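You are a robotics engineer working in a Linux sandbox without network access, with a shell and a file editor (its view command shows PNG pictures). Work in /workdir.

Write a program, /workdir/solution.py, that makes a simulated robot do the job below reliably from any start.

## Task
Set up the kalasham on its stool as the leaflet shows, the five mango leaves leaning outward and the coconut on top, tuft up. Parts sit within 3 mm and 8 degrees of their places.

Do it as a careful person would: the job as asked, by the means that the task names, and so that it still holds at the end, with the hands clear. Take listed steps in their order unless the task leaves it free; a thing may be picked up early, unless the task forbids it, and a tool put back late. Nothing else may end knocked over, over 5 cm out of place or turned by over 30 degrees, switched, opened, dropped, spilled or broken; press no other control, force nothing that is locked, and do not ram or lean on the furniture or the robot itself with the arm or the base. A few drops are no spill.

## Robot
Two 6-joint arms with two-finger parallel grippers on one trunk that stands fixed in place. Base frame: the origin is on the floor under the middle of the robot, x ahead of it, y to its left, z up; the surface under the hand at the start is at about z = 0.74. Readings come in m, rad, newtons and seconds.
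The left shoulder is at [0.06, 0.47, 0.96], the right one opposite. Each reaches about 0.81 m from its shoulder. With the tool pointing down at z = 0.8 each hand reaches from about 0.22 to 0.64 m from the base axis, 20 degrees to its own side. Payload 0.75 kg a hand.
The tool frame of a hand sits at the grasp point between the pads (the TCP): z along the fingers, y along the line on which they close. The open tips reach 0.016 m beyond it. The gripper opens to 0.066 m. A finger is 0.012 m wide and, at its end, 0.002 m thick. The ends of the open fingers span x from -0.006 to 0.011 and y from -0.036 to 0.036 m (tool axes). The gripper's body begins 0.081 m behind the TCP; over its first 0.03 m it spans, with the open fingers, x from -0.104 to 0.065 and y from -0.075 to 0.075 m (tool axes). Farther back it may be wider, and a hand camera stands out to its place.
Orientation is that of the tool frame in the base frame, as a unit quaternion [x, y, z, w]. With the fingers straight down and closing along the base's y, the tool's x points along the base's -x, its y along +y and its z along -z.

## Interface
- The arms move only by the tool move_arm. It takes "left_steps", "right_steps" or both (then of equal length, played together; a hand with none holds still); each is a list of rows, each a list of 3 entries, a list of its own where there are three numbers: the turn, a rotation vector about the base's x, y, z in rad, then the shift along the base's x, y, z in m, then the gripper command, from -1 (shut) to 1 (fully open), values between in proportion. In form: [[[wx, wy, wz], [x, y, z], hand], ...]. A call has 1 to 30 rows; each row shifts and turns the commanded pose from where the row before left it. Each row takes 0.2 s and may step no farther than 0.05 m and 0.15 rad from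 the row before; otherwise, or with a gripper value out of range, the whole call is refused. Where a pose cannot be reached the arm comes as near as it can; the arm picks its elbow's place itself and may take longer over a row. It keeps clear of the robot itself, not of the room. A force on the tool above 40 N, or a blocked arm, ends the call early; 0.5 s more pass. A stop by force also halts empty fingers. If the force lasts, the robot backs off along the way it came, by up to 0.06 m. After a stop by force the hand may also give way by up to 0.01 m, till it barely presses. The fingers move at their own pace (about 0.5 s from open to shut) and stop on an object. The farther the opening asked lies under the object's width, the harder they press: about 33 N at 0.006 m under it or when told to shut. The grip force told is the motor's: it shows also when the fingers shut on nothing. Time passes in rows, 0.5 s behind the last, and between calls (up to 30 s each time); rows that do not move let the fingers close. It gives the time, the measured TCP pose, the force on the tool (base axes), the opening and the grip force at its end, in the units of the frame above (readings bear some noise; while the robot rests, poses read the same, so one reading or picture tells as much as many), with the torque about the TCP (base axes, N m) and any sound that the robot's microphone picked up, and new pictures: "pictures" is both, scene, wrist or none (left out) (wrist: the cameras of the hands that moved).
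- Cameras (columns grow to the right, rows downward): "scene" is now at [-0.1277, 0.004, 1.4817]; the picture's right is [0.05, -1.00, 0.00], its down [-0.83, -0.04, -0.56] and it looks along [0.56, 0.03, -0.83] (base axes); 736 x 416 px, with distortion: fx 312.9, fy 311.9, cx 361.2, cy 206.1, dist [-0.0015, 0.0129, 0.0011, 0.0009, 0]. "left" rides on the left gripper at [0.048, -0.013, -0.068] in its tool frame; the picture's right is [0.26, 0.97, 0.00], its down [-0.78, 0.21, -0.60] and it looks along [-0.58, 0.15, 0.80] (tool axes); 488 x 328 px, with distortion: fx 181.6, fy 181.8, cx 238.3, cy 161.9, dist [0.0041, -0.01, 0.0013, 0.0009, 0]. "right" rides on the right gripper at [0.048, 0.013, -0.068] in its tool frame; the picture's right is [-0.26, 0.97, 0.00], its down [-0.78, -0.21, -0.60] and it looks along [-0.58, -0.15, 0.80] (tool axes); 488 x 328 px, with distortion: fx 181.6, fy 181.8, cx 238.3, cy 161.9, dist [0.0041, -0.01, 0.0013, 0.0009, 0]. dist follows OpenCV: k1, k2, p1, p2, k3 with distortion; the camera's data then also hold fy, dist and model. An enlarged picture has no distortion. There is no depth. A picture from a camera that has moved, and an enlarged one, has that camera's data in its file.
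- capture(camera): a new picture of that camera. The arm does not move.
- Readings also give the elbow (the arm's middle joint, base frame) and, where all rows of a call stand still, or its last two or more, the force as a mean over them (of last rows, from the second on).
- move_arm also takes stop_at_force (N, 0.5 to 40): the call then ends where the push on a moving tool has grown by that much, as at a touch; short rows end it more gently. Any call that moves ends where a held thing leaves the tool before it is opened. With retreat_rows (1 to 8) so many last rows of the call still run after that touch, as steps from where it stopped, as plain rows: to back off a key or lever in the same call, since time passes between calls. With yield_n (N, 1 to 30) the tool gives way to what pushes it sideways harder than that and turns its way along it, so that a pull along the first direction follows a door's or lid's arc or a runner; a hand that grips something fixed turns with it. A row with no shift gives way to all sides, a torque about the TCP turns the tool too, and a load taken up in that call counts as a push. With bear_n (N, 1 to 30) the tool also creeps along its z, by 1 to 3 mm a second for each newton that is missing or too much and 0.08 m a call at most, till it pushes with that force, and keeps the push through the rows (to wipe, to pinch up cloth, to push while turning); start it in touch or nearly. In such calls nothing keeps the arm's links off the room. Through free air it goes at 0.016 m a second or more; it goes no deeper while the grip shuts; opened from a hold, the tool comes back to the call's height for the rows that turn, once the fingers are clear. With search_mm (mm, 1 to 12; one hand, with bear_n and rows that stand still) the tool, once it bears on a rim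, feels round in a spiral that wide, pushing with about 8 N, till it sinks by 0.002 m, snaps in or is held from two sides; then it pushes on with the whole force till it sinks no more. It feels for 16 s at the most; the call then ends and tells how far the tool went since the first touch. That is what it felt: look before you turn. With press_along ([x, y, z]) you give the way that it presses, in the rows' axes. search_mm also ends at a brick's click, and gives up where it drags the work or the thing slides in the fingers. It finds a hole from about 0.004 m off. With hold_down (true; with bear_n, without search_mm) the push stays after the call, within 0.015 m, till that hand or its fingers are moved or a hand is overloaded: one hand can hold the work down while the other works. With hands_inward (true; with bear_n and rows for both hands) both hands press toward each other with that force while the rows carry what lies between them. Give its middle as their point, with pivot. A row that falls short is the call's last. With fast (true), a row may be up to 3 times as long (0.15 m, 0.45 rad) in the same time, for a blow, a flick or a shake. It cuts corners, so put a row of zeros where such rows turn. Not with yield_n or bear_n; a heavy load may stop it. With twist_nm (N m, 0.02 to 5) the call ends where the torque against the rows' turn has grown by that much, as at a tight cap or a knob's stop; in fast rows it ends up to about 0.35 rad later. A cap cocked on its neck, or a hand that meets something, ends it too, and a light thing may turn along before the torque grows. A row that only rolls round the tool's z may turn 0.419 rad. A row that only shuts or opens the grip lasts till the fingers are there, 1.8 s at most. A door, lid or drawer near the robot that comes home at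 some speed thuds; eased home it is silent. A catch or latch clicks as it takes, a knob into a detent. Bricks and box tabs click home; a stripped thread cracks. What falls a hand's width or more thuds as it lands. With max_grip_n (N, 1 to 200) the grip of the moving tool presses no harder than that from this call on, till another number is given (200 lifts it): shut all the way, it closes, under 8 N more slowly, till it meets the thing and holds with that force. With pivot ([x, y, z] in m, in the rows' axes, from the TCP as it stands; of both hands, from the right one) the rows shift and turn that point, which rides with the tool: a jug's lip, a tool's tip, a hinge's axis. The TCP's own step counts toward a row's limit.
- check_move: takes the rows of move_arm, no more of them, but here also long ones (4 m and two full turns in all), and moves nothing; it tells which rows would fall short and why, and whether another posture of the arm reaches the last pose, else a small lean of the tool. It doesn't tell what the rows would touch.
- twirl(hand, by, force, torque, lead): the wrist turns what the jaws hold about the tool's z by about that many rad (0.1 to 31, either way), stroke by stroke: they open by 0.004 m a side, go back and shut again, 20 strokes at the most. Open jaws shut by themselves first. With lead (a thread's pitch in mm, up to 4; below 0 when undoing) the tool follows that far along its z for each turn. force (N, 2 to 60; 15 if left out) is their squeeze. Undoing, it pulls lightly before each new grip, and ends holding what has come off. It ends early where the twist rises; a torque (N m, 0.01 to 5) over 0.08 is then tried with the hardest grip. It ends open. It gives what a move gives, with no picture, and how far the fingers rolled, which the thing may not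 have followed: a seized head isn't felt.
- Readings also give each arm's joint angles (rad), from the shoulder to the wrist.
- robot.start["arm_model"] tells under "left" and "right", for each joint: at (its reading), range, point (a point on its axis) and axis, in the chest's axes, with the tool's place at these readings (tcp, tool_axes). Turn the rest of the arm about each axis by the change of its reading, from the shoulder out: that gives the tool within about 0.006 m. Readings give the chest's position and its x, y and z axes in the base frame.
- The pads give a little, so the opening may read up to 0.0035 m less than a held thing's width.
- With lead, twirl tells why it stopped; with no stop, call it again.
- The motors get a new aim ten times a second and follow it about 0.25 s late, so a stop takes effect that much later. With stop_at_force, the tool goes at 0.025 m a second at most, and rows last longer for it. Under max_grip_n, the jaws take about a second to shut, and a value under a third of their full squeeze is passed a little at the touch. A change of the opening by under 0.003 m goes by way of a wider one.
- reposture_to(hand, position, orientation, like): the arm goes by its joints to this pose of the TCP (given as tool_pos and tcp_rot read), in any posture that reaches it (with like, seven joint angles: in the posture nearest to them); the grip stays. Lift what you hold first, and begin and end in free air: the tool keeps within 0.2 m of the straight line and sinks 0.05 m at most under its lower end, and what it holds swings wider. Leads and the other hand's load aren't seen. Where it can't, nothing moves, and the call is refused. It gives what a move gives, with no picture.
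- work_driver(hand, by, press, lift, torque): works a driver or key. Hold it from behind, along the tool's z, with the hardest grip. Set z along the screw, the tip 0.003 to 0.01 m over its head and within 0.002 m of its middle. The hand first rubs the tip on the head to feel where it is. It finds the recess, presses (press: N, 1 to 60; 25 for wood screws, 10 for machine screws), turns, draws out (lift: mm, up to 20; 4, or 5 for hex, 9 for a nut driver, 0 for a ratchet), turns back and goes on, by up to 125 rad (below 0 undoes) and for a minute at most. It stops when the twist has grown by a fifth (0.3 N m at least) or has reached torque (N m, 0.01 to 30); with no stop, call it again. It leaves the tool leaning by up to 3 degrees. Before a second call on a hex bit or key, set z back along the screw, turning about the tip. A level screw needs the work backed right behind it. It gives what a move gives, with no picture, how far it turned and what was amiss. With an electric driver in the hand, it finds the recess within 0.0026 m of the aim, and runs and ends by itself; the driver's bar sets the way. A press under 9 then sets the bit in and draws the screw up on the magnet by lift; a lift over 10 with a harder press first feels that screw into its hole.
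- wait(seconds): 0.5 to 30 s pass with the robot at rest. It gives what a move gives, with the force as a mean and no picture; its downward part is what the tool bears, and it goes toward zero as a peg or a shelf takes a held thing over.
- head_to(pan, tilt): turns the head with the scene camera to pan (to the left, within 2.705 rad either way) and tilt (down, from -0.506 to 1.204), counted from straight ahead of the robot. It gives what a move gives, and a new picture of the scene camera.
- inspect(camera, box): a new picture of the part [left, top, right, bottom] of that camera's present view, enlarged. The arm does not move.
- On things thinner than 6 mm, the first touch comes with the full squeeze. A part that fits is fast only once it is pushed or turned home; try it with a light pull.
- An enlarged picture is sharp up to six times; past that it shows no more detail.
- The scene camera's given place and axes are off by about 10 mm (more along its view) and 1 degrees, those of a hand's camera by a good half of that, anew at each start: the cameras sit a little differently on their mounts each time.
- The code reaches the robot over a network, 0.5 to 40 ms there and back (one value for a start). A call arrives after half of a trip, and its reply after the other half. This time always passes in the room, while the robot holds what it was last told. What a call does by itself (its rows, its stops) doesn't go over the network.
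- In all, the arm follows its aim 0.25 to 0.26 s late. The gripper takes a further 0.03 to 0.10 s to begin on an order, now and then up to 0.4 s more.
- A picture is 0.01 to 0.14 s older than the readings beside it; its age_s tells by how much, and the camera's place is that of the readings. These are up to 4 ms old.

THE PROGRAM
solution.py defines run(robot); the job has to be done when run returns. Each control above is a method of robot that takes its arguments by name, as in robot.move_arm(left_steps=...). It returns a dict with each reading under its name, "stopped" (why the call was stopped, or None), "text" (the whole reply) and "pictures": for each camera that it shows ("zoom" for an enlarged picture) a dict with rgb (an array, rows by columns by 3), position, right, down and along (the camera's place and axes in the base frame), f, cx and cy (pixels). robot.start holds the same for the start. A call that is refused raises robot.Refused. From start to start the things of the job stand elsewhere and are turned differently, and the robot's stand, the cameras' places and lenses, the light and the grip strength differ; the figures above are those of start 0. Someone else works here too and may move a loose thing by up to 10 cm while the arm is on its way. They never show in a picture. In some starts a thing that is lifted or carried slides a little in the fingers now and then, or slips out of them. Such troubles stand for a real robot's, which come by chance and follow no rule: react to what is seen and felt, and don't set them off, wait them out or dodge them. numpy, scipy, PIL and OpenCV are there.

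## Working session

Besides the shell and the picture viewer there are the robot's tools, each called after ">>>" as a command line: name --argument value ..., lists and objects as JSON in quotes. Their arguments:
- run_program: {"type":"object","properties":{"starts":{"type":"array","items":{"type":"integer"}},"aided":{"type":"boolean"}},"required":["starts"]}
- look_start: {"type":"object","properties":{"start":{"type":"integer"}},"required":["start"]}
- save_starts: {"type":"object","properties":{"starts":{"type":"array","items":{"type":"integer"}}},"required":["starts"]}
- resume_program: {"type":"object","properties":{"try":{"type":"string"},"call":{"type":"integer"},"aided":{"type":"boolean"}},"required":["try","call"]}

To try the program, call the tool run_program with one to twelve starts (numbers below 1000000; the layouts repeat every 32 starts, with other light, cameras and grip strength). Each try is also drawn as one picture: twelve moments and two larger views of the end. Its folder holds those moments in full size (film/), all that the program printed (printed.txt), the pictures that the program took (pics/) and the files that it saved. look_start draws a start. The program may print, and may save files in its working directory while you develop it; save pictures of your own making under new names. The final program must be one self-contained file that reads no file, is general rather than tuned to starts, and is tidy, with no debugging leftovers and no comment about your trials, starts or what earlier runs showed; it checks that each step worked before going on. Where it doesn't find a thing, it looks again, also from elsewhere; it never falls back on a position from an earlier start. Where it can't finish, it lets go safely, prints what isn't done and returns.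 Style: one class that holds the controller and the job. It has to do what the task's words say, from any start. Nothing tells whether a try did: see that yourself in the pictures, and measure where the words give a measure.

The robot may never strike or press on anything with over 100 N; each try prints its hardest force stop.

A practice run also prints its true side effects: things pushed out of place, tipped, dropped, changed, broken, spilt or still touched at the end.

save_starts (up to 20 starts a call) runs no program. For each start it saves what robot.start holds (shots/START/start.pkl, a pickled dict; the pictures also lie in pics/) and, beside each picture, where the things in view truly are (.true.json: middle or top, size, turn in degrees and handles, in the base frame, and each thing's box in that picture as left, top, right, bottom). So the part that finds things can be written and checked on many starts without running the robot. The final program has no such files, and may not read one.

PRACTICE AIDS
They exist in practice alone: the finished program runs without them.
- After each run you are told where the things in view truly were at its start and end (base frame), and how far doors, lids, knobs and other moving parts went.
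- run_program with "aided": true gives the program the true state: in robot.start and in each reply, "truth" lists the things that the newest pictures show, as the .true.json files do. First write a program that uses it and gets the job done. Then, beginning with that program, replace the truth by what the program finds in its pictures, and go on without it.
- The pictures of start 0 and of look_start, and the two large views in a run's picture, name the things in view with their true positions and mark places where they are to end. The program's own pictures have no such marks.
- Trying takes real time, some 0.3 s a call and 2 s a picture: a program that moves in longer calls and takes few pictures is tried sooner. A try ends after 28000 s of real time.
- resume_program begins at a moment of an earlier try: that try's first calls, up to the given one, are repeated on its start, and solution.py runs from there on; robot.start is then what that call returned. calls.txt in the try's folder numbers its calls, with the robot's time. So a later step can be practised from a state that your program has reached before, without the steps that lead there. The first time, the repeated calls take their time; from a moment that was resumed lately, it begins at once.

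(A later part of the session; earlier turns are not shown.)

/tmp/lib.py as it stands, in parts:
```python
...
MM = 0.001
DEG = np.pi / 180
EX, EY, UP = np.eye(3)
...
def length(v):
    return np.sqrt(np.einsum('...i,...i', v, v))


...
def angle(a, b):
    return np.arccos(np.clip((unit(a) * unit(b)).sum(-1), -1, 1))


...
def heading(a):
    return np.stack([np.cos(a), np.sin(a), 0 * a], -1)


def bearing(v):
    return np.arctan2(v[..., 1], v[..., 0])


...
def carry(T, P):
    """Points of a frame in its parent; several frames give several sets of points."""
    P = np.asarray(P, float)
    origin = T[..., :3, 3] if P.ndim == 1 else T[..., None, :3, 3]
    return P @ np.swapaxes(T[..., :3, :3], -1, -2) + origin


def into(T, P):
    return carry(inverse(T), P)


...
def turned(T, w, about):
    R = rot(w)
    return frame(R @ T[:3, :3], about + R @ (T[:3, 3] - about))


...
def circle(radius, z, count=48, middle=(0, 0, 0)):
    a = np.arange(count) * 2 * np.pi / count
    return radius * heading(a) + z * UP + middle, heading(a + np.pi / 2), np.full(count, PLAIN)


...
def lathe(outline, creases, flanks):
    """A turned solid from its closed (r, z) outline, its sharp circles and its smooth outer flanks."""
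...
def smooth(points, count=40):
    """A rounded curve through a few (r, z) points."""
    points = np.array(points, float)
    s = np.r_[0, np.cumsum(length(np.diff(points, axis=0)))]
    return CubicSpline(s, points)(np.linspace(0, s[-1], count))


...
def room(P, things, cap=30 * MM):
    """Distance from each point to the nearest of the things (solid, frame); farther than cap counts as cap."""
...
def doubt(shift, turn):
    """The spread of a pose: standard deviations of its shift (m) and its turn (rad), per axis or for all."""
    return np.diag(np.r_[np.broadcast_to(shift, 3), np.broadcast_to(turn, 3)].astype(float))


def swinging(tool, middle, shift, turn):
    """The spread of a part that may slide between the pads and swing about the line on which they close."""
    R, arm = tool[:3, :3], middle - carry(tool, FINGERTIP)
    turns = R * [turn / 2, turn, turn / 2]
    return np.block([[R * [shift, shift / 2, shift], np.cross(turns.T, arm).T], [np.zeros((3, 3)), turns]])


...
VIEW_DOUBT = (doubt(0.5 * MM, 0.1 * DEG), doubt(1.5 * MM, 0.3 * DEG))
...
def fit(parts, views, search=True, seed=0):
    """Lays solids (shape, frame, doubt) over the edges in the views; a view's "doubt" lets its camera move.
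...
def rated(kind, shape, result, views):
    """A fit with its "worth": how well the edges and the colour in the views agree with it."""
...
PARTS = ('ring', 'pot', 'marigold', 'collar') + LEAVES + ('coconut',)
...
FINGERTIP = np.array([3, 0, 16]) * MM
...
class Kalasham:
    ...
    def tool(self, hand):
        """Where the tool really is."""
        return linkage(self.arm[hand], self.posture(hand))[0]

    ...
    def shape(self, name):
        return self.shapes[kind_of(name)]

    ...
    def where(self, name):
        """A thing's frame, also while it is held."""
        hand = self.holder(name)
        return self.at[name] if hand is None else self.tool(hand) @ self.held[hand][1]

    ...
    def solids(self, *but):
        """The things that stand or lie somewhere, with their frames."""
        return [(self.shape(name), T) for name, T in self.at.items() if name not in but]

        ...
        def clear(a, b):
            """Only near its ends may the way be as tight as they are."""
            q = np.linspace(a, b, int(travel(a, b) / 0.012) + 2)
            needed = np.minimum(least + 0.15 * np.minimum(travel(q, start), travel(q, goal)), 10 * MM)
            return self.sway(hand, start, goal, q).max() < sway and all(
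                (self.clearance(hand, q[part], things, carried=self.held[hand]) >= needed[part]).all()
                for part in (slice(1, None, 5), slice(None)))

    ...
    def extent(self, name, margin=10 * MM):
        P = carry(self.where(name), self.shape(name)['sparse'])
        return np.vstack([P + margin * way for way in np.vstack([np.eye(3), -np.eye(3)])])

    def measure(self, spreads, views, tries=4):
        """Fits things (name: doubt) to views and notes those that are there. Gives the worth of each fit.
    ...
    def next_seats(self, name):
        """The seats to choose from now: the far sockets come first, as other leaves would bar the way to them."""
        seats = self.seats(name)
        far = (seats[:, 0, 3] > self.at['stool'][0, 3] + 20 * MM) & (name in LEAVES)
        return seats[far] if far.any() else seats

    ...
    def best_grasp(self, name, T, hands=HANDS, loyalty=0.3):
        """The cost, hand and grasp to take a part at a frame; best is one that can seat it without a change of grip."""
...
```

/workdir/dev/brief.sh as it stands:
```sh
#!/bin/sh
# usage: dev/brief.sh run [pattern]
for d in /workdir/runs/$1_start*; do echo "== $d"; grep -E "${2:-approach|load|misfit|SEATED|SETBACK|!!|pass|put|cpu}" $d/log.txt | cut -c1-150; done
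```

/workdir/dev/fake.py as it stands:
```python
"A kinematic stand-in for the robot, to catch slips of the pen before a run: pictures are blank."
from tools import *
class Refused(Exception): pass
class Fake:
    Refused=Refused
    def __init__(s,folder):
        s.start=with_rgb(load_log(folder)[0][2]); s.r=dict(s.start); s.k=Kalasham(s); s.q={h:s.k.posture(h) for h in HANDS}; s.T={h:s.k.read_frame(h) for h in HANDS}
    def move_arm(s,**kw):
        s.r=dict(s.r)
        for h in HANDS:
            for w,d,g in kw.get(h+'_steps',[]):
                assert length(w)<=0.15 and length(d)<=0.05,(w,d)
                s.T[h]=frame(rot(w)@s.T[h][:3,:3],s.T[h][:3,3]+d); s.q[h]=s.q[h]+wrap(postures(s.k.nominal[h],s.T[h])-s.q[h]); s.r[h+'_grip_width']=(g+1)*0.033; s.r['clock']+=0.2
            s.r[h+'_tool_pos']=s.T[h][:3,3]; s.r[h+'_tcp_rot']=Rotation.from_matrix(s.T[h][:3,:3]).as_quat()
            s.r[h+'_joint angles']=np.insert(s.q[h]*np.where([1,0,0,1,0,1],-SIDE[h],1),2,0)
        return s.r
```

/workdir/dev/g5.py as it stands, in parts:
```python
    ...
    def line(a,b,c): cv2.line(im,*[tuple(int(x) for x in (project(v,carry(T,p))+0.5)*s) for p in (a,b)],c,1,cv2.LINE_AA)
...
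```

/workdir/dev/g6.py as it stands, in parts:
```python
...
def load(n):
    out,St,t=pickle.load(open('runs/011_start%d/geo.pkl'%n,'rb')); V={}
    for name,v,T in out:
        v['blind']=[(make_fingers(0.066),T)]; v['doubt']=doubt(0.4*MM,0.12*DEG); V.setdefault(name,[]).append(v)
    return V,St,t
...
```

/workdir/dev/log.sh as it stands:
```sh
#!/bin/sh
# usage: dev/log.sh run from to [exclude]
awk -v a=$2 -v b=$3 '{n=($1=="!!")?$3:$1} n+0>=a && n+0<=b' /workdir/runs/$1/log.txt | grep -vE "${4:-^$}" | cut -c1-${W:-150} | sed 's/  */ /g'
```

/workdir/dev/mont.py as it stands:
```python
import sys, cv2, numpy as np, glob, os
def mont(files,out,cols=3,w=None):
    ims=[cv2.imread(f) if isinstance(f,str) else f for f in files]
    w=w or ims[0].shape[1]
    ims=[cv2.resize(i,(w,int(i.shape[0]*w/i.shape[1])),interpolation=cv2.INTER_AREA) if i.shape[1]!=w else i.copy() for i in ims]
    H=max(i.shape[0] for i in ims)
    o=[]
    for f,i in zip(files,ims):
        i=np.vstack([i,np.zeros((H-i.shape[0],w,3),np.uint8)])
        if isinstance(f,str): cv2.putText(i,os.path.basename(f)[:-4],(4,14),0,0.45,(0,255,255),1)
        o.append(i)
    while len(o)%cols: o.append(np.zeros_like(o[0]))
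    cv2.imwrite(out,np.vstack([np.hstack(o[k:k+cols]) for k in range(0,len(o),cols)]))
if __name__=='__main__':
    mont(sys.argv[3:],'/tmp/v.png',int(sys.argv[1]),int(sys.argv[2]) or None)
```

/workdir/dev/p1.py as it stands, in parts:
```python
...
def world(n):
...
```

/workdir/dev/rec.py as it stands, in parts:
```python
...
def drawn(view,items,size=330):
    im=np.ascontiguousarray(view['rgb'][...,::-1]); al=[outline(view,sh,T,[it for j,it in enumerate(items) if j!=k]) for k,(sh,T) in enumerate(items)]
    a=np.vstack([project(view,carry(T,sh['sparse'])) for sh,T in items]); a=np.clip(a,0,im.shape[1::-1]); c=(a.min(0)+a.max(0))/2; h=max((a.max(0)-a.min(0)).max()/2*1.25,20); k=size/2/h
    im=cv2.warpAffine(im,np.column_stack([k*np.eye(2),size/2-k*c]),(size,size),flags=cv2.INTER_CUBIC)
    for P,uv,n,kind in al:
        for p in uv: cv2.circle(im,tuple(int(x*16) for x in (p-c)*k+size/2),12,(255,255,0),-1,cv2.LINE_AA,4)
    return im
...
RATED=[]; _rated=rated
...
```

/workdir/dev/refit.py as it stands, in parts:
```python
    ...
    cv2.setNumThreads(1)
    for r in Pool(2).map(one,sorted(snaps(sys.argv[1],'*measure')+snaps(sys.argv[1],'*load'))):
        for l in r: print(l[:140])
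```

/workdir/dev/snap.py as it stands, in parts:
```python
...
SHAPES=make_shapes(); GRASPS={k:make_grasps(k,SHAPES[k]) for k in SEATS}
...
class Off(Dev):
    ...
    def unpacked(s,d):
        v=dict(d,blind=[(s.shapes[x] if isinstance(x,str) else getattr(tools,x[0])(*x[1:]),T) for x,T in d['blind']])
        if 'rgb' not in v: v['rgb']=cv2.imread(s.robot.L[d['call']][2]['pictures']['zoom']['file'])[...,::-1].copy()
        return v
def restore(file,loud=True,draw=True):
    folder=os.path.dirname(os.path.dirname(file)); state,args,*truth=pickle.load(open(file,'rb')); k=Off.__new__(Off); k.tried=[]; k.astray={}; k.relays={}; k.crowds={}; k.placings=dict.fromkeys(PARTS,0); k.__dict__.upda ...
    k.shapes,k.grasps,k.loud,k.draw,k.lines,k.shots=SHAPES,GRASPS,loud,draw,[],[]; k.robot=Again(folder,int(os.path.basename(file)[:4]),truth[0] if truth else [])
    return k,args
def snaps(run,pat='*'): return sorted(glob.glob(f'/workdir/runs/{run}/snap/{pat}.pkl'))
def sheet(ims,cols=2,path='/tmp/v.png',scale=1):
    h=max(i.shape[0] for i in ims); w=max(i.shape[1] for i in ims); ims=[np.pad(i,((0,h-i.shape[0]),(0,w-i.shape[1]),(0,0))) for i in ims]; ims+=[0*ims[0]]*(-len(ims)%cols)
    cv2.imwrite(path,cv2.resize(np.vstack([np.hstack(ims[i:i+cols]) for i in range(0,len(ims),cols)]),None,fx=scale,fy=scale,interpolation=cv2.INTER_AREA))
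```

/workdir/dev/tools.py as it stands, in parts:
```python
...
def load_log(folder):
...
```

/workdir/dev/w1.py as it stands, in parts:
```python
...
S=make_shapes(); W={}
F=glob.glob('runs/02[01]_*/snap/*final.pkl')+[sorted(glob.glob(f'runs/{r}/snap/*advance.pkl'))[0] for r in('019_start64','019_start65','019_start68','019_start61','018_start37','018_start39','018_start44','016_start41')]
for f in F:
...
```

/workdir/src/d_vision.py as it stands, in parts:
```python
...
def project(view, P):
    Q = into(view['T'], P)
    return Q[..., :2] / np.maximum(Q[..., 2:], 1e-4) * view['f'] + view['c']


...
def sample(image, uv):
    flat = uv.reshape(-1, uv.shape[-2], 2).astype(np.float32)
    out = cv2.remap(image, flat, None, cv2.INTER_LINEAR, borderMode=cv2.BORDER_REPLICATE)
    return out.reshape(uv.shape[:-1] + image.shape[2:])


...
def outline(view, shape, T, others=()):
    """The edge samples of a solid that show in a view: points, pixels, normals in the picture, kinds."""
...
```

>>> run_program --starts '[99,106]' --aided true

```text
start 99: the program crashed; ended at 161 s after 64 calls; force stops 0; side effects: kalasham coconut is still touched; picture: runs/024_start99/film.png
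truly, at the start (base frame, m): kalasham stool middle [0.384, -0.091, 0.764], turned -12.0 degrees; brass pot ring middle [0.441, 0.104, 0.76], turned -50.0 degrees; kalasham pot middle [0.579, -0.094, 0.798], turned 23.0 degrees; marigold ring middle [0.417, 0.245, 0.757], turned -102.0 degrees; brass leaf collar middle [0.437, -0.274, 0.765], turned 98.0 degrees; enamel mango leaf middle [0.582, -0.518, 0.741], turned -5.0 degrees; enamel mango leaf middle [0.356, -0.242, 0.746], turned -125.0 degrees; enamel mango leaf middle [0.631, -0.332, 0.746], turned -73.0 degrees; enamel mango leaf middle [0.473, -0.523, 0.741], turned -126.0 degrees; enamel mango leaf middle [0.441, -0.437, 0.746], turned -40.0 degrees; turmeric coconut middle [0.741, 0.202, 0.773], turned 74.0 degrees; red felt board middle [0.487, -0.067, 0.753], turned -88.0 degrees
truly, at the end (base frame, m): kalasham stool middle [0.384, -0.091, 0.764], turned -12.0 degrees; brass pot ring middle [0.441, 0.104, 0.76], turned -50.0 degrees; kalasham pot middle [0.579, -0.094, 0.798], turned 23.0 degrees; marigold ring middle [0.417, 0.245, 0.757], turned -102.0 degrees; brass leaf collar middle [0.437, -0.274, 0.765], turned 98.0 degrees; enamel mango leaf middle [0.582, -0.518, 0.741], turned -5.0 degrees; enamel mango leaf middle [0.356, -0.242, 0.746], turned -125.0 degrees; enamel mango leaf middle [0.631, -0.332, 0.746], turned -73.0 degrees; enamel mango leaf middle [0.473, -0.523, 0.741], turned -126.0 degrees; enamel mango leaf middle [0.441, -0.437, 0.746], turned -40.0 degrees; turmeric coconut middle [0.742, 0.202, 0.773], turned 74.0 degrees; kalasham leaflet middle [0.799, -0.118, 0.873], turned -95.0 degrees; red felt board middle [0.487, -0.067, 0.753], turned -88.0 degrees
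Traceback (most recent call last):
  File "solution.py", line 2583, in run
    k.grip(h,0); tell('shut')
    ~~~~~~^^^^^
  File "solution.py", line 2539, in grip
    goal=linkage(s.arm[hand],s.wanted[hand])[0]; a=s.miss(hand,goal,FINGERTIP); super().grip(hand,opening)
                                                                                ~~~~~~~~~~~~^^^^^^^^^^^^^^
  File "solution.py", line 1459, in grip
    self.play(hand, [], still=5)
    ~~~~~~~~~^^^^^^^^^^^^^^^^^^^
  File "solution.py", line 2562, in play
    super().play(hand,way,still,**o)
    ~~~~~~~~~~~~^^^^^^^^^^^^^^^^^^^^
  File "solution.py", line 1412, in play
    raise Setback(f'the {hand} arm stopped: {self.reply["stopped"] or "out of reach"}')
<run_path>.Setback: the left arm stopped: stopped in row 4 (left hand): the held thing left the tool; the commanded pose is now the measured one

start 106: the program crashed; ended at 152 s after 62 calls; force stops 0; side effects: kalasham coconut is still touched; picture: runs/024_start106/film.png
truly, at the start (base frame, m): kalasham stool middle [0.522, -0.005, 0.764], turned -91.0 degrees; brass pot ring middle [0.403, 0.178, 0.76], turned -95.0 degrees; kalasham pot middle [0.544, 0.152, 0.798], turned -128.0 degrees; marigold ring middle [0.366, 0.295, 0.757], turned -6.0 degrees; brass leaf collar middle [0.445, -0.159, 0.766], turned -91.0 degrees; enamel mango leaf middle [0.336, 0.02, 0.747], turned 8.0 degrees; enamel mango leaf middle [0.441, -0.352, 0.747], turned 58.0 degrees; enamel mango leaf middle [0.532, -0.107, 0.751], turned 134.0 degrees; enamel mango leaf middle [0.568, -0.365, 0.746], turned -113.0 degrees; enamel mango leaf middle [0.624, -0.237, 0.747], turned -106.0 degrees; turmeric coconut middle [0.802, 0.278, 0.773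], turned 85.0 degrees; red felt board middle [0.492, -0.004, 0.753], turned -91.0 degrees
truly, at the end (base frame, m): kalasham stool middle [0.522, -0.005, 0.764], turned -91.0 degrees; brass pot ring middle [0.403, 0.178, 0.76], turned -95.0 degrees; kalasham pot middle [0.544, 0.152, 0.798], turned -128.0 degrees; marigold ring middle [0.366, 0.295, 0.757], turned -6.0 degrees; brass leaf collar middle [0.445, -0.159, 0.766], turned -91.0 degrees; enamel mango leaf middle [0.336, 0.02, 0.747], turned 8.0 degrees; enamel mango leaf middle [0.441, -0.352, 0.747], turned 58.0 degrees; enamel mango leaf middle [0.532, -0.107, 0.751], turned 134.0 degrees; enamel mango leaf middle [0.568, -0.365, 0.746], turned -113.0 degrees; enamel mango leaf middle [0.624, -0.237, 0.747], turned -106.0 degrees; turmeric coconut middle [0.806, 0.277, 0.773], turned 85.0 degrees; kalasham leaflet middle [0.785, -0.063, 0.873], turned -92.0 degrees; red felt board middle [0.492, -0.004, 0.753], turned -91.0 degrees
Traceback (most recent call last):
  File "solution.py", line 2583, in run
    k.grip(h,0); tell('shut')
    ~~~~~~^^^^^
  File "solution.py", line 2539, in grip
    goal=linkage(s.arm[hand],s.wanted[hand])[0]; a=s.miss(hand,goal,FINGERTIP); super().grip(hand,opening)
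                                                                                ~~~~~~~~~~~~^^^^^^^^^^^^^^
  File "solution.py", line 1459, in grip
    self.play(hand, [], still=5)
    ~~~~~~~~~^^^^^^^^^^^^^^^^^^^
  File "solution.py", line 2562, in play
    super().play(hand,way,still,**o)
    ~~~~~~~~~~~~^^^^^^^^^^^^^^^^^^^^
  File "solution.py", line 1412, in play
    raise Setback(f'the {hand} arm stopped: {self.reply["stopped"] or "out of reach"}')
<run_path>.Setback: the left arm stopped: stopped in row 5 (left hand): the held thing left the tool; the commanded pose is now the measured one
```

```bash
cd /workdir && dev/brief.sh 023 "tip|lean|see coco|!!|SETB" | sed 's/  */ /g'
```

```text
== /workdir/runs/023_start*grep: /workdir/runs/023_start*/log.txt: No such file or directory
```

```bash
cd /workdir && export OMP_NUM_THREADS=1; dev/brief.sh 024 "tip|lean|see coco|!!|SETB" | sed 's/  */ /g'; python3 - <<'E'
import sys; sys.path.insert(0,'/workdir/dev')
from snap import *
ims=[]
for r in ('99','106'):
    L=load_log('runs/024_start'+r); x=L[-1][2]; print(x['left_grip_width'],x['left_finger_force'],x['left_tool_pos'],L[-3][2].get('left_tool_pos'),x['left_contact_force'])
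    ims.append(cv2.imread(L[-2][2]['pictures']['zoom']['file']))
sheet(ims,2,scale=.8)
E
```

```text
== /workdir/runs/024_start106
 51 103s see coconut scene ['coconut 0.86 err[ 1 -3 2] tilt 105/108']
 54 130s see coconut left ['coconut 0.83 err[ 2 -2 1] tilt 107/108']
 54 130s lean 50 turn 0 [0.782 0.275 0.78 ]
 59 148s before tip [780. 276.2 822.3] w 66.0 0.1 [-8.2, 2.5, 1.1] ([0.802, 0.278, 0.773], 108, 85.0)
 61 149s touch tip [786.9 275.7 809.4] w 66.0 0.0 [-16.5, 5.3, 5.0] ([0.803, 0.277, 0.773], 108, 85.0)
!! call 62 stopped in row 5 (left hand): the held thing left the tool; the commanded pose is now the measured one []
== /workdir/runs/024_start99
 53 112s see coconut scene ['coconut 0.88 err[ 0 -1 2] tilt 107/108']
 56 141s see coconut left ['coconut 0.87 err[1 0 1] tilt 107/108']
 56 141s lean 45 turn 12 [0.723 0.203 0.78 ]
 61 157s before tip [726.4 203. 824. ] w 65.9 0.0 [-7.3, 4.0, 2.8] ([0.741, 0.202, 0.773], 108, 74.0)
 63 159s touch tip [731.7 201.8 808.7] w 65.9 0.1 [-12.5, 5.5, 4.2] ([0.741, 0.202, 0.773], 108, 74.0)
!! call 64 stopped in row 4 (left hand): the held thing left the tool; the commanded pose is now the measured one []
0.0 20.6 [0.7201, 0.1894, 0.8314] [0.7124, 0.1921, 0.8173] [2.9, -1.9, -1.0]
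0.0 14.1 [0.7776, 0.2708, 0.835] [0.7704, 0.2704, 0.8188] [-2.9, -0.5, 0.4]
```

View /tmp/v.png

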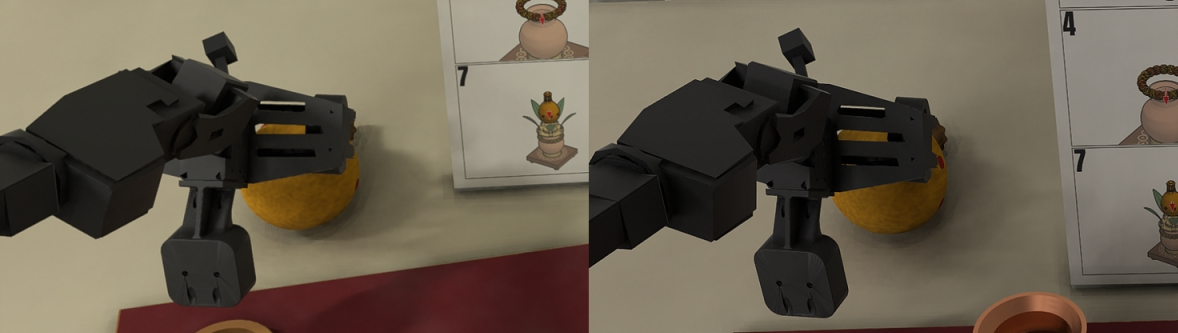

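```bash
cd /workdir && export OMP_NUM_THREADS=1 OPENBLAS_NUM_THREADS=1; cat > /tmp/a.py <<'E'
import sys; sys.path.insert(0,'/workdir/dev')
from p1 import *
for n in (3,10,25,27):
    k=world(n); T=k.at['coconut']; sh=k.shape('coconut'); P=carry(T,sh['skin']); top=P[P[:,2]>P[:,2].max()-.002].mean(0); c=carry(T,(0,0,.045)); print(n,'top',(top-c)*1000)
    for name in PARTS[:-1]:
        k.at[name]=k.next_seats(name)[0]; k.done.append(name)
    t=time.time(); out=[]
    for a in range(-180,181,20):
        F=turned(T,UP*a*DEG,c); free=room(carry(F,sh['sparse']),k.solids('coconut','table')).min(); cost,h,g=k.best_grasp('coconut',F)
        out.append('%d:%s%s'%(a,'' if h is None else '%.1f(L%.0f,t%.0f)'%(cost,angle((F@g['at'])[:3,2],-UP)/DEG,np.arcsin(abs((F@g['at'])[2,1]))/DEG),'' if free>.003 else '!'))
    print(' '.join(out),'%.1fs'%(time.time()-t))
for n in (1,4,8,15,21,23,26):
    k=world(n); F=k.at['coconut']
    for name in PARTS[:-1]:
        k.at[name]=k.next_seats(name)[0]; k.done.append(name)
    cost,h,g=k.best_grasp('coconut',F); print(n,h and '%.1f(L%.0f,t%.0f)'%(cost,angle((F@g['at'])[:3,2],-UP)/DEG,np.arcsin(abs((F@g['at'])[2,1]))/DEG),h and (carry(g['at'],FINGERTIP)*1000).round())
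E
python3 /tmp/a.py; dev/log.sh 019_start65 50 200 "posts" | cut -c1-140 | head -30
```

```text
3 top [-3.341  0.909 40.657]
-180:4.9(L32,t1)! -160:6.2(L36,t15)! -140:! -120:7.0(L35,t29) -100: -80: -60: -40: -20: 0: 20: 40: 60: 80: 100: 120:2.1(L49,t13) 140:1.3(L47,t1) 160:5.7(L35,t13) 180:4.9(L32,t1)! 0.9s
10 top [-2.866  1.099 40.711]
-180: -160: -140: -120: -100: -80: -60: -40: -20: 0: 20: 40: 60: 80: 100: 120: 140:5.6(L49,t13) 160:4.8(L47,t1) 180: 0.6s
25 top [-3.11  -0.466 40.807]
-180:1.0(L34,t1) -160:0.7(L34,t1) -140:1.0(L34,t1) -120:2.0(L36,t13) -100:6.7(L28,t27) -80: -60: -40: -20: 0: 20: 40: 60: 80: 100: 120:1.2(L49,t1) 140:0.6(L49,t1) 160:1.0(L34,t1) 180:1.0(L34,t1) 1.1s
27 top [-3.202  0.193 40.678]
-180:4.5(L33,t1) -160:1.1(L48,t1) -140:5.4(L35,t13) -120:6.5(L28,t27) -100: -80: -60: -40: -20: 0: 20: 40: 60: 80:7.0(L30,t30) 100:6.7(L30,t30) 120:1.1(L48,t1) 140:1.0(L48,t1) 160:4.7(L33,t1) 180:4.5(L33,t1) 0.6s
1 4.5(L5,t4) [ 10.  -0. 122.]
4 1.5(L48,t1) [  9.  -0. 114.]
8 4.3(L3,t2) [ 10.  -0. 122.]
15 1.6(L48,t6) [  8.  -2. 114.]
21 1.2(L34,t1) [ 10.  -0. 116.]
23 4.6(L3,t0) [ 10.  -0. 122.]
26 4.3(L4,t0) [ 10.  -0. 122.]
 50 130s see coconut left ['coconut 0.86 err[3 1 0] tilt 109/109']
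 50 130s approach left coconut w28 tip [ 10. -0. 122.] cost 0.0
 53 136s fit coconut 0.78 0.75/120 0.86/134 moved 3.0mm 0.6° err[1 1 0] tilt 109/109
 57 144s settle x3 [-0.1 0.1 -0.6]
 59 148s grip left miss [ 0.1 0.6 -0.6] -> [-0.1 0.5 -0.7] w 28.4 F 29.3 lean 19
 62 152s load coconut 0.60 0.72/85 0.58/122 tries 1 shift [ 0.8 -0.6 -3. ] turn [ 0. 16. 2.] w 28.4 err[ 2 -4 -1] tilt 5/16
 62 152s put down left
 64 160s settle x1 [1.1 0.6 2.1]
 66 164s grip left miss [ 0.1 -3.9 8.9] -> [ 0.7 -3.7 6.3] w 38.3 F 0.1 lean 15
 71 173s see coconut left ['coconut 0.70 err[3 3 0] tilt 15/11']
 71 173s cpu 35.414416198
```

```bash
cd /workdir && export OMP_NUM_THREADS=1 OPENBLAS_NUM_THREADS=1; cat > /tmp/a.py <<'E'
import sys; sys.path.insert(0,'/workdir/dev')
from snap import *
import tools
from multiprocessing import Pool
F=[]
for run in ('019_start65','019_start68','018_start37','018_start39','022_start96','022_start98'):
    for f in snaps(run,'*load'):
        st,args,*_=pickle.load(open(f,'rb'))
        if st['held'][args[0]][0]=='coconut': F.append(f)
def one(f):
    k,(hand,)=restore(f,False); name,G=k.held[hand]; tool,shape=k.tool(hand),k.shape(name)
    try: views=k.views((hand,'scene'),k.extent(name,.03),name)
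    except AssertionError: return f,None
    views=[dict(views[0],doubt=doubt(.3*MM,0)),dict(views[1],doubt=VIEW_DOUBT[1])]; out=f[5:-9].replace('snap/',''); best=None
    tr=[x for x in k.robot.truth if 'coconut' in x['name']][0]
    for shift in (2,5):
      out+='\n   s%d'%shift
      for swung in (0,12,-12,24,-24):
        T=turned(tool@G,tool[:3,1]*swung*DEG,carry(tool,FINGERTIP)); (r,),mv=fit([(shape,T,swinging(tool,carry(T,shape['middle']),shift*MM,7*DEG))],views); r=rated('coconut',shape,r,mv)
        out+=' | %.2f e%.0f t%.0f'%(r['worth'],length(carry(r['T'],shape['middle'])+k.gauge-tr['centre'])*1000,angle(r['T'][:3,2],UP)/DEG)
        if best is None or r['worth']>best[0]['worth']: best=(r,mv)
    return out+'  true %d'%tr['tilt'],np.hstack([drawn(v,[(shape,best[0]['T'])],250) for v in best[1]])
R=Pool(2).map(one,F)
for o,_ in R: print(o)
sheet([i for _,i in R if i is not None][:9],3)
E
python3 /tmp/a.py
```

```text
dir/runs/019_start65/0060
   s2 | 0.60 e4 t5 | 0.62 e4 t4 | 0.16 e34 t40 | 0.60 e4 t3 | 0.20 e36 t41
   s5 | 0.74 e1 t12 | 0.74 e2 t14 | 0.32 e11 t21 | 0.62 e4 t4 | 0.22 e33 t48  true 16
dir/runs/019_start68/0059
   s2 | 0.47 e11 t12 | 0.47 e12 t12 | 0.19 e25 t27 | 0.42 e11 t11 | 0.15 e56 t58
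   s5 | 0.60 e3 t16 | 0.58 e4 t13 | 0.22 e23 t28 | 0.56 e5 t12 | 0.18 e57 t53  true 20
dir/runs/018_start37/0493
   s2 | 0.73 e2 t1 | 0.73 e1 t1 | 0.73 e1 t1 | 0.74 e1 t0 | 0.72 e1 t0
   s5 | 0.74 e2 t1 | 0.74 e2 t1 | 0.74 e2 t1 | 0.74 e1 t1 | 0.76 e1 t0  true 0
dir/runs/018_start37/0508
   s2 | 0.08 e54 t89 | 0.23 e25 t53 | 0.08 e54 t90 | 0.28 e16 t44 | 0.10 e58 t98
   s5 | 0.08 e55 t82 | 0.34 e14 t47 | 0.09 e59 t94 | 0.35 e15 t43 | 0.10 e63 t102  true 30
dir/runs/018_start37/0534
   s2 | 0.60 e3 t3 | 0.60 e2 t4 | 0.55 e2 t2 | 0.18 e31 t38 | 0.56 e3 t1
   s5 | 0.68 e5 t4 | 0.61 e3 t5 | 0.66 e5 t4 | 0.20 e34 t31 | 0.58 e3 t2  true 1
dir/runs/018_start37/0549
   s2 | 0.14 e43 t54 | 0.27 e36 t41 | 0.08 e63 t92 | 0.16 e43 t54 | 0.10 e64 t96
   s5 | 0.04 e61 t77 | 0.28 e40 t45 | 0.05 e58 t85 | 0.10 e49 t56 | 0.09 e64 t95  true 4
dir/runs/018_start37/0592
   s2 | 0.65 e4 t3 | 0.66 e4 t4 | 0.63 e3 t2 | 0.28 e9 t13 | 0.58 e2 t2
   s5 | 0.68 e5 t3 | 0.68 e5 t4 | 0.66 e4 t3 | 0.67 e5 t5 | 0.62 e3 t2  true 0
dir/runs/018_start37/0651
   s2 | 0.70 e1 t2 | 0.71 e1 t2 | 0.71 e1 t1 | 0.72 e1 t2 | 0.70 e1 t1
   s5 | 0.71 e1 t1 | 0.71 e1 t2 | 0.71 e1 t1 | 0.71 e1 t2 | 0.71 e1 t1  true 1
dir/runs/018_start39/0518
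   s2 | 0.78 e2 t1 | 0.77 e2 t1 | 0.77 e2 t1 | 0.77 e1 t1 | 0.14 e26 t27
   s5 | 0.77 e2 t1 | 0.76 e2 t1 | 0.78 e2 t1 | 0.76 e2 t1 | 0.15 e28 t25  true 1
dir/runs/022_start96/0617
   s2 | 0.78 e2 t1 | 0.78 e2 t1 | 0.77 e2 t2 | 0.61 e7 t3 | 0.79 e3 t3
   s5 | 0.80 e1 t1 | 0.80 e1 t1 | 0.77 e3 t5 | 0.80 e1 t1 | 0.76 e3 t6  true 1
dir/runs/022_start96/0620
   s2 | 0.74 e2 t1 | 0.75 e2 t1 | 0.74 e1 t1 | 0.52 e4 t4 | 0.71 e1 t2
   s5 | 0.75 e2 t1 | 0.76 e2 t1 | 0.70 e1 t5 | 0.75 e2 t1 | 0.74 e2 t7  true 1
dir/runs/022_start98/0610
   s2 | 0.84 e2 t1 | 0.84 e2 t1 | 0.84 e2 t2 | 0.84 e2 t1 | 0.35 e15 t15
   s5 | 0.83 e2 t2 | 0.83 e2 t1 | 0.83 e2 t2 | 0.84 e2 t1 | 0.23 e32 t32  true 1
dir/runs/022_start98/0613
   s2 | 0.74 e2 t0 | 0.74 e2 t0 | 0.74 e2 t0 | 0.74 e2 t0 | 0.40 e18 t18
   s5 | 0.74 e2 t0 | 0.74 e2 t0 | 0.74 e2 t0 | 0.74 e2 t0 | 0.31 e20 t19  true 1
```

View /tmp/v.png

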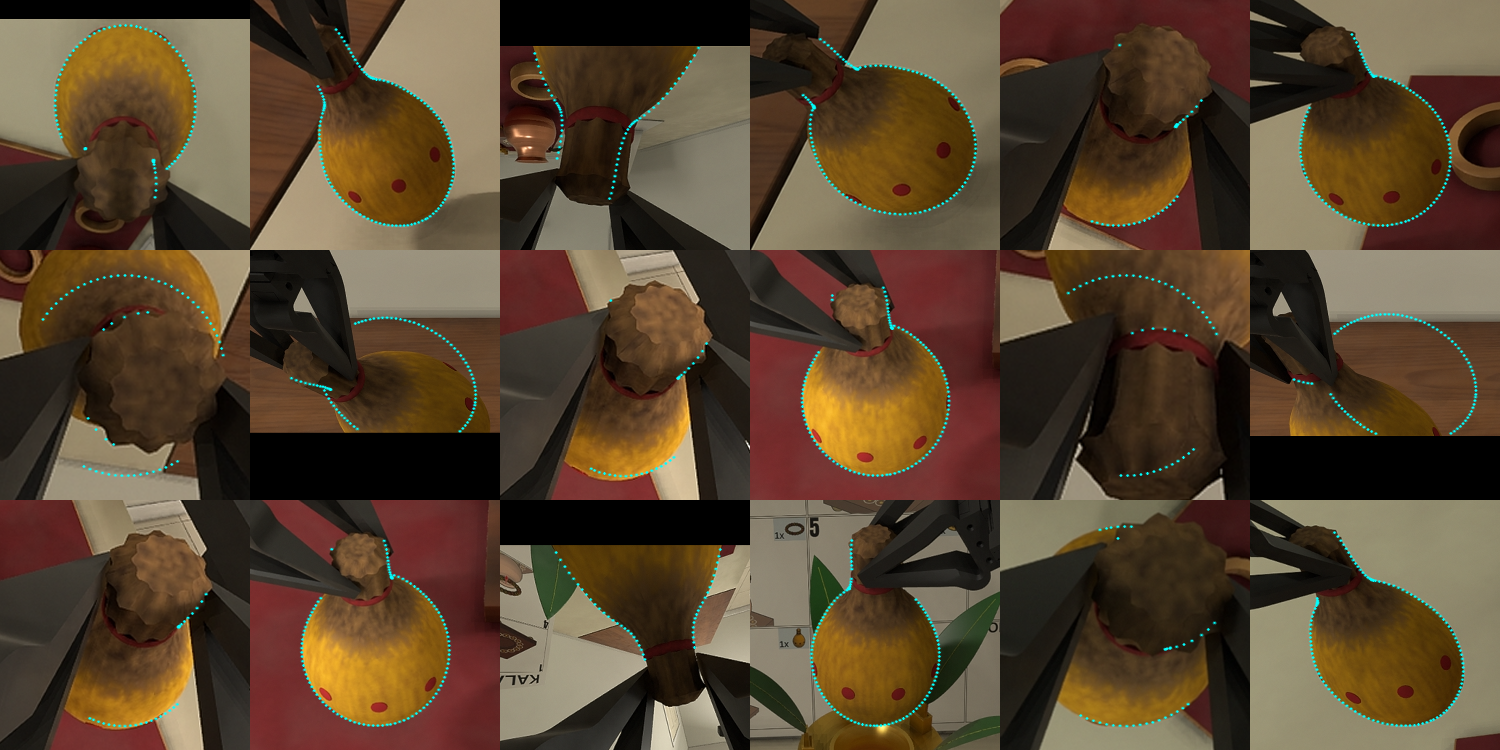

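```bash
cd /workdir && export OMP_NUM_THREADS=1 OPENBLAS_NUM_THREADS=1; sed -n 58,127p src/d_vision.py; cat > /tmp/a.py <<'E'
import sys; sys.path.insert(0,'/workdir/dev')
from snap import *
import tools
S=[]
for run in ('019_start65','019_start68','018_start39','022_start96','022_start98','022_start102'):
    for f in snaps(run,'*measure'):
        st,args,*_=pickle.load(open(f,'rb'))
        if list(args[0])[0]=='coconut': S.append(f)
ims=[]
for f in S[:2]+S[2::4]:
    k,(spreads,views)=restore(f,False,False); V=[k.unpacked(v) for v in views]; tools.RATED.clear()
    R,mv=fit([(k.shape(n),k.where(n),s) for n,s in spreads.items()],V); T=R[0]['T']
    for v in mv:
        eye=into(T,v['T'][:3,3]); el=np.arctan2(eye[2]-.105,length(eye[:2]))/DEG
        if abs(el)>35: continue
        # orthographic-like resample on the plane through the axis that faces the eye
        side=heading(bearing(eye)+np.pi/2); a,z=np.meshgrid(np.arange(-30,30,.2)*MM,np.arange(145,80,-.2)*MM)
        im=np.ascontiguousarray(sample(v['rgb'],project(v,carry(T,a[...,None]*side+z[...,None]*UP)))[...,::-1]).astype(float); im=np.clip(im*1.9,0,255).astype(np.uint8)
        for zz in range(90,141,10): cv2.line(im,(0,(145-zz)*5),(25,(145-zz)*5),(255,255,0)); cv2.putText(im,str(zz),(0,(145-zz)*5-2),0,.35,(255,255,0))
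        for r in (-15,15): cv2.line(im,(150+r*5,0),(150+r*5,25),(255,255,0))
        for p in outline(v,k.shape('coconut'),T)[0]:
            q=into(T,p); d=q-eye; n=np.cross(side,UP); q=eye-d*(eye@n)/(d@n); cv2.circle(im,(int(150+q@side*5000),int((.145-q[2])*5000)),1,(255,255,0),-1)
        cv2.putText(im,'%d'%el,(250,20),0,.5,(0,255,255)); ims.append((v['f']/length(eye),im))
ims.sort(key=lambda x:-x[0]); sheet([i for _,i in ims[:10]],5)
E
python3 /tmp/a.py
```

```text
def tones(view):
    """Greenness, yellowness and brightness, as logarithms, so that shade changes mainly the last."""
    if 'tones' not in view:
        r, g, b = cv2.split(np.log(cv2.GaussianBlur(view['rgb'].astype(np.float32), (0, 0), 0.7) + 12))
        view['tones'] = cv2.merge([1.3 * (g - r), 0.7 * ((g + r) / 2 - b), 0.75 * (0.3 * r + 0.6 * g + 0.1 * b)])
    return view['tones']


def hidden(shape, T, P, eye, margin, pitch):
    """Which of the points the solid hides from the eye."""
    Q, e = into(T, P), into(T, eye)
    d, far = unit(e - Q), length(e - Q)
    nearest = ((shape['middle'] - Q) * d).sum(1)
    chord = (shape['reach'] + abs(margin)) ** 2 - length(Q + d * nearest[:, None] - shape['middle']) ** 2
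    chord = np.sqrt(np.maximum(chord, 0))
    t, end = np.maximum(nearest - chord, 1.2 * MM), np.minimum(nearest + chord, far - 5 * MM)
    out, live = np.zeros(len(P), bool), np.flatnonzero(t < end)
    while len(live):
        room = shape['distance'](Q[live] + d[live] * t[live, None]) - margin
        out[live[room < 0]] = True
        t[live] += np.maximum(room * 0.9, pitch)
        live = live[(room >= 0) & (t[live] < end[live])]
    return out


def before(view, shape, T, things):
    """Those of the things that could hide some of a solid, even if it were a little elsewhere."""
    eye, middle = view['T'][:3, 3], carry(T, shape['middle'])
    line = np.linspace(eye, middle, 40)
    width = np.linspace(0, shape['reach'] + 15 * MM, 40) + length(middle - eye) / 80 + 5 * MM
    return [(other, at) for other, at in things if (other['distance'](into(at, line)) < width).any()]


def outline(view, shape, T, others=()):
    """The edge samples of a solid that show in a view: points, pixels, normals in the picture, kinds."""
    eye = view['T'][:3, 3]
    P, D, kind = shape['edges'](into(T, eye))
    P, D = carry(T, P), D @ T[:3, :3].T
    uv = project(view, P)
    keep = in_picture(view, uv) & (length(np.cross(D, unit(P - eye))) > 0.2) & (into(view['T'], P)[:, 2] > 0.02)
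    keep[keep] = ~hidden(shape, T, P[keep], eye, -0.3 * MM, 0.9 * MM)
    for other, at in list(view['blind']) + list(others):
        keep[keep] = ~hidden(other, at, P[keep], eye, other.get('halo', -0.3 * MM), 1.2 * MM)
    along = unit(project(view, P + D * 1e-4) - uv)
    return P[keep], uv[keep], np.column_stack([-along[:, 1], along[:, 0]])[keep], kind[keep]


def edge_strength(view, uv, normal, kind, span):
    """For each sample, how much like its edge the picture is at each pixel along its normal (0 to 1)."""
    steps = np.arange(-span - 2, span + 3)
    across = np.column_stack([normal[:, 1], -normal[:, 0]])
    line = uv[:, None] + steps[:, None] * normal[:, None]
    profile = sum(sample(tones(view), line + k * across[:, None]) for k in (-1.3, 0, 1.3)) / 3
    slope = (profile[:, 3:-1] - profile[:, 1:-3]) / 2
    strength = length(slope)
    green = kind == GREEN
    strength[green] = np.maximum(-slope[green][..., 0], 0) * 0.8 + 0.2 * strength[green]
    light = profile[kind == VEIN][..., 2]
    strength[kind == VEIN] = np.maximum(light[:, 2:-2] - np.maximum(light[:, 4:], light[:, :-4]), 0)
    return strength / (strength + 0.035)


def nearest_edges(strength, width):
    """Offset and strength of the edge that each sample most likely belongs to."""
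    span = strength.shape[1] // 2
    left, mid, right = strength[:, :-2], strength[:, 1:-1], strength[:, 2:]
    offset = np.arange(1 - span, span) + 0.5 * (left - right) / np.minimum(left - 2 * mid + right, -1e-6)
    worth = np.where((mid >= left) & (mid > right) & (mid > 0.27), mid * np.exp(-0.5 * (offset / width) ** 2), 0)
    rows, best = np.arange(len(mid)), worth.argmax(1)
    found = worth[rows, best] > 0
```

View /tmp/v.png

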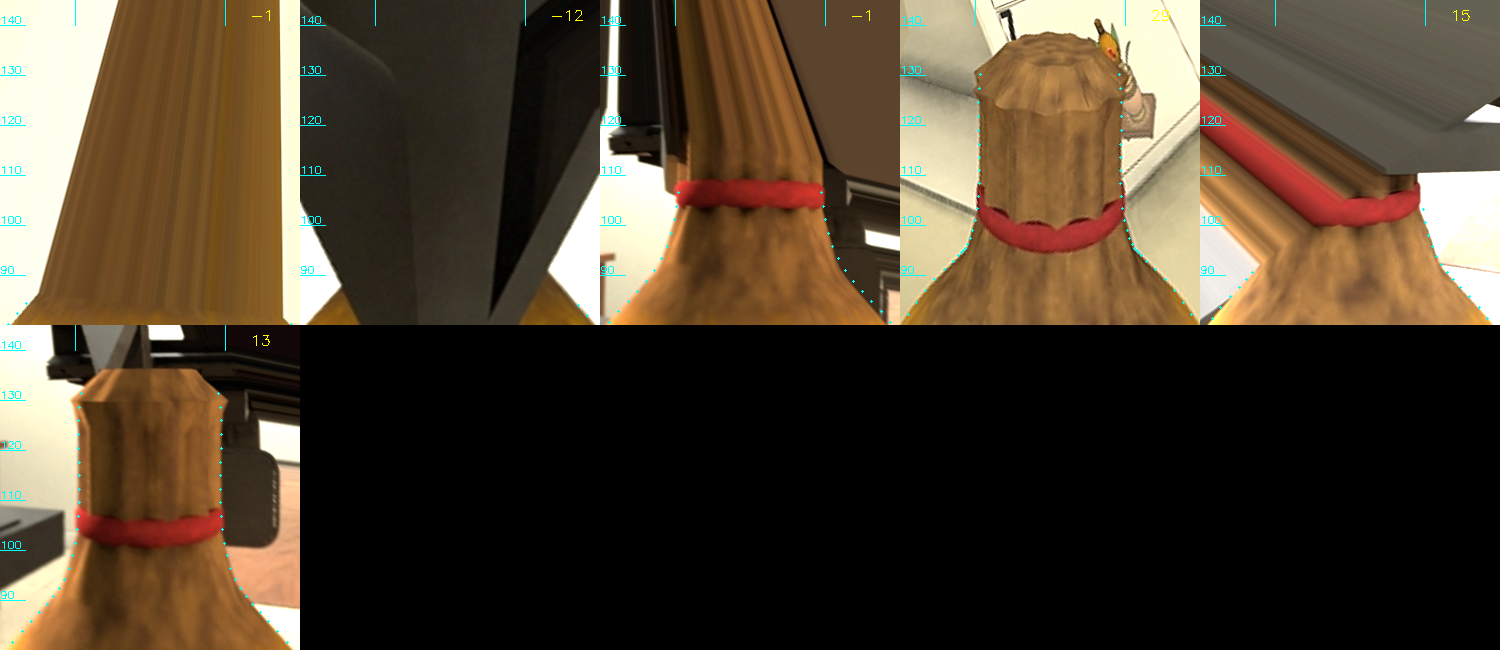

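```bash
cd /workdir && export OMP_NUM_THREADS=1 OPENBLAS_NUM_THREADS=1; cat > /tmp/a.py <<'E'
import sys; sys.path.insert(0,'/workdir/dev')
from snap import *
import tools
from multiprocessing import Pool
def coco(creases,body=(12.4, 24.4, 35.1, 40.9, 40.8, 35.3, 27.6, 17.6), tuft=(14.6, 14.2, 14.1, 14.9), top=136.0):
    side = smooth(np.column_stack([body + tuft, (0, 8, 21, 38, 53, 68, 81, 93, 103, 113, 123, 130)]), 60)
    outline = np.vstack([[(0, 0)], side, [(9.5, top), (0, top)]])
    return dict(lathe(outline * MM, np.array(creases)*MM, [side * MM]), rough=0.35 * MM)
M=[SHAPES['coconut'],coco([(14.9,103.4)]),coco([(14.9,103.4),(14.7,108.6)]),coco([(14.9,103.4),(15,130)])]
F=[]
for run in ('019_start65','019_start68','018_start37','018_start39','022_start96','022_start98','022_start102'):
    for f in snaps(run,'*load')+snaps(run,'*measure'):
        st,args,*_=pickle.load(open(f,'rb'))
        if (st['held'][args[0]][0] if 'load' in f else list(args[0])[0])=='coconut': F.append(f)
def one(f):
    out=[]
    for shape in M:
        k,args=restore(f,False); k.shapes=dict(k.shapes,coconut=shape)
        if 'load' in f:
            hand=args[0]; name,G=k.held[hand]; tool=k.tool(hand)
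            views=k.views((hand,'scene'),k.extent(name,.03),name); views=[dict(views[0],doubt=doubt(.3*MM,0)),dict(views[1],doubt=VIEW_DOUBT[1])]; best=None
            for swung in (0,18,-18):
                T=turned(tool@G,tool[:3,1]*swung*DEG,carry(tool,FINGERTIP)); (r,),mv=fit([(shape,T,swinging(tool,carry(T,shape['middle']),5*MM,7*DEG))],views); r=rated('coconut',shape,r,mv)
                if best is None or r['worth']>best['worth']: best=r
            w,T=best['worth'],best['T']
        else:
            w=k.measure(args[0],[k.unpacked(v) for v in args[1]])[0]; T=k.where('coconut')
        tr=[x for x in k.robot.truth if 'coconut' in x['name']][0]
        out.append((w,length(carry(T,shape['middle'])+k.gauge-tr['centre'])*1000,angle(T[:3,2],UP)/DEG-tr['tilt']))
    return out
R=np.array(Pool(2).map(one,F)); ok=R[:,:,0].max(1)>.45
for kind in('load','measure'):
    m=ok&np.array([kind in f for f in F]); print(kind,m.sum(),'worth',R[m,:,0].mean(0),R[m,:,0].min(0),'err',R[m,:,1].mean(0),'tilt',np.abs(R[m,:,2]).mean(0),np.abs(R[m,:,2]).max(0))
for f,r in zip(F,R):
    if np.abs(r[:,2]).max()>2.5 and r[:,0].max()>.45: print(f[14:],r.round(2).tolist())
E
time python3 /tmp/a.py
```

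```text
load 13 worth [0.734 0.728 0.705 0.641] [0.603 0.62  0.623 0.535] err [2.243 2.211 2.276 2.173] tilt [1.964 0.832 0.78  0.928] [4.463 1.646 1.638 2.055]
measure 41 worth [0.696 0.67  0.656 0.622] [0.578 0.551 0.533 0.515] err [1.882 2.083 2.085 1.892] tilt [0.639 0.86  0.864 0.617] [ 8.952 10.485  9.79   7.935]
019_start65/snap/0060_load.pkl [[0.74, 1.47, -4.43], [0.76, 2.23, -0.76], [0.68, 2.23, -0.76], [0.71, 2.21, -0.77]]
019_start68/snap/0059_load.pkl [[0.6, 3.14, -3.56], [0.71, 1.18, -0.44], [0.69, 1.16, -0.32], [0.59, 5.17, -0.46]]
018_start37/snap/0534_load.pkl [[0.68, 5.36, 3.29], [0.63, 3.11, 0.67], [0.62, 3.18, 0.64], [0.53, 2.14, 1.44]]
018_start37/snap/0592_load.pkl [[0.68, 4.88, 4.46], [0.68, 3.68, 1.41], [0.65, 3.72, 1.41], [0.56, 2.5, 2.05]]
018_start37/snap/0572_measure.pkl [[0.61, 5.24, 8.95], [0.6, 5.7, 10.49], [0.58, 5.54, 9.79], [0.52, 4.87, 7.94]]
022_start96/snap/0620_load.pkl [[0.77, 1.24, 3.83], [0.77, 1.22, 0.39], [0.74, 1.57, 0.16], [0.7, 1.73, 0.31]]
real	3m49.619s
user	7m23.278s
sys	0m2.004s
```

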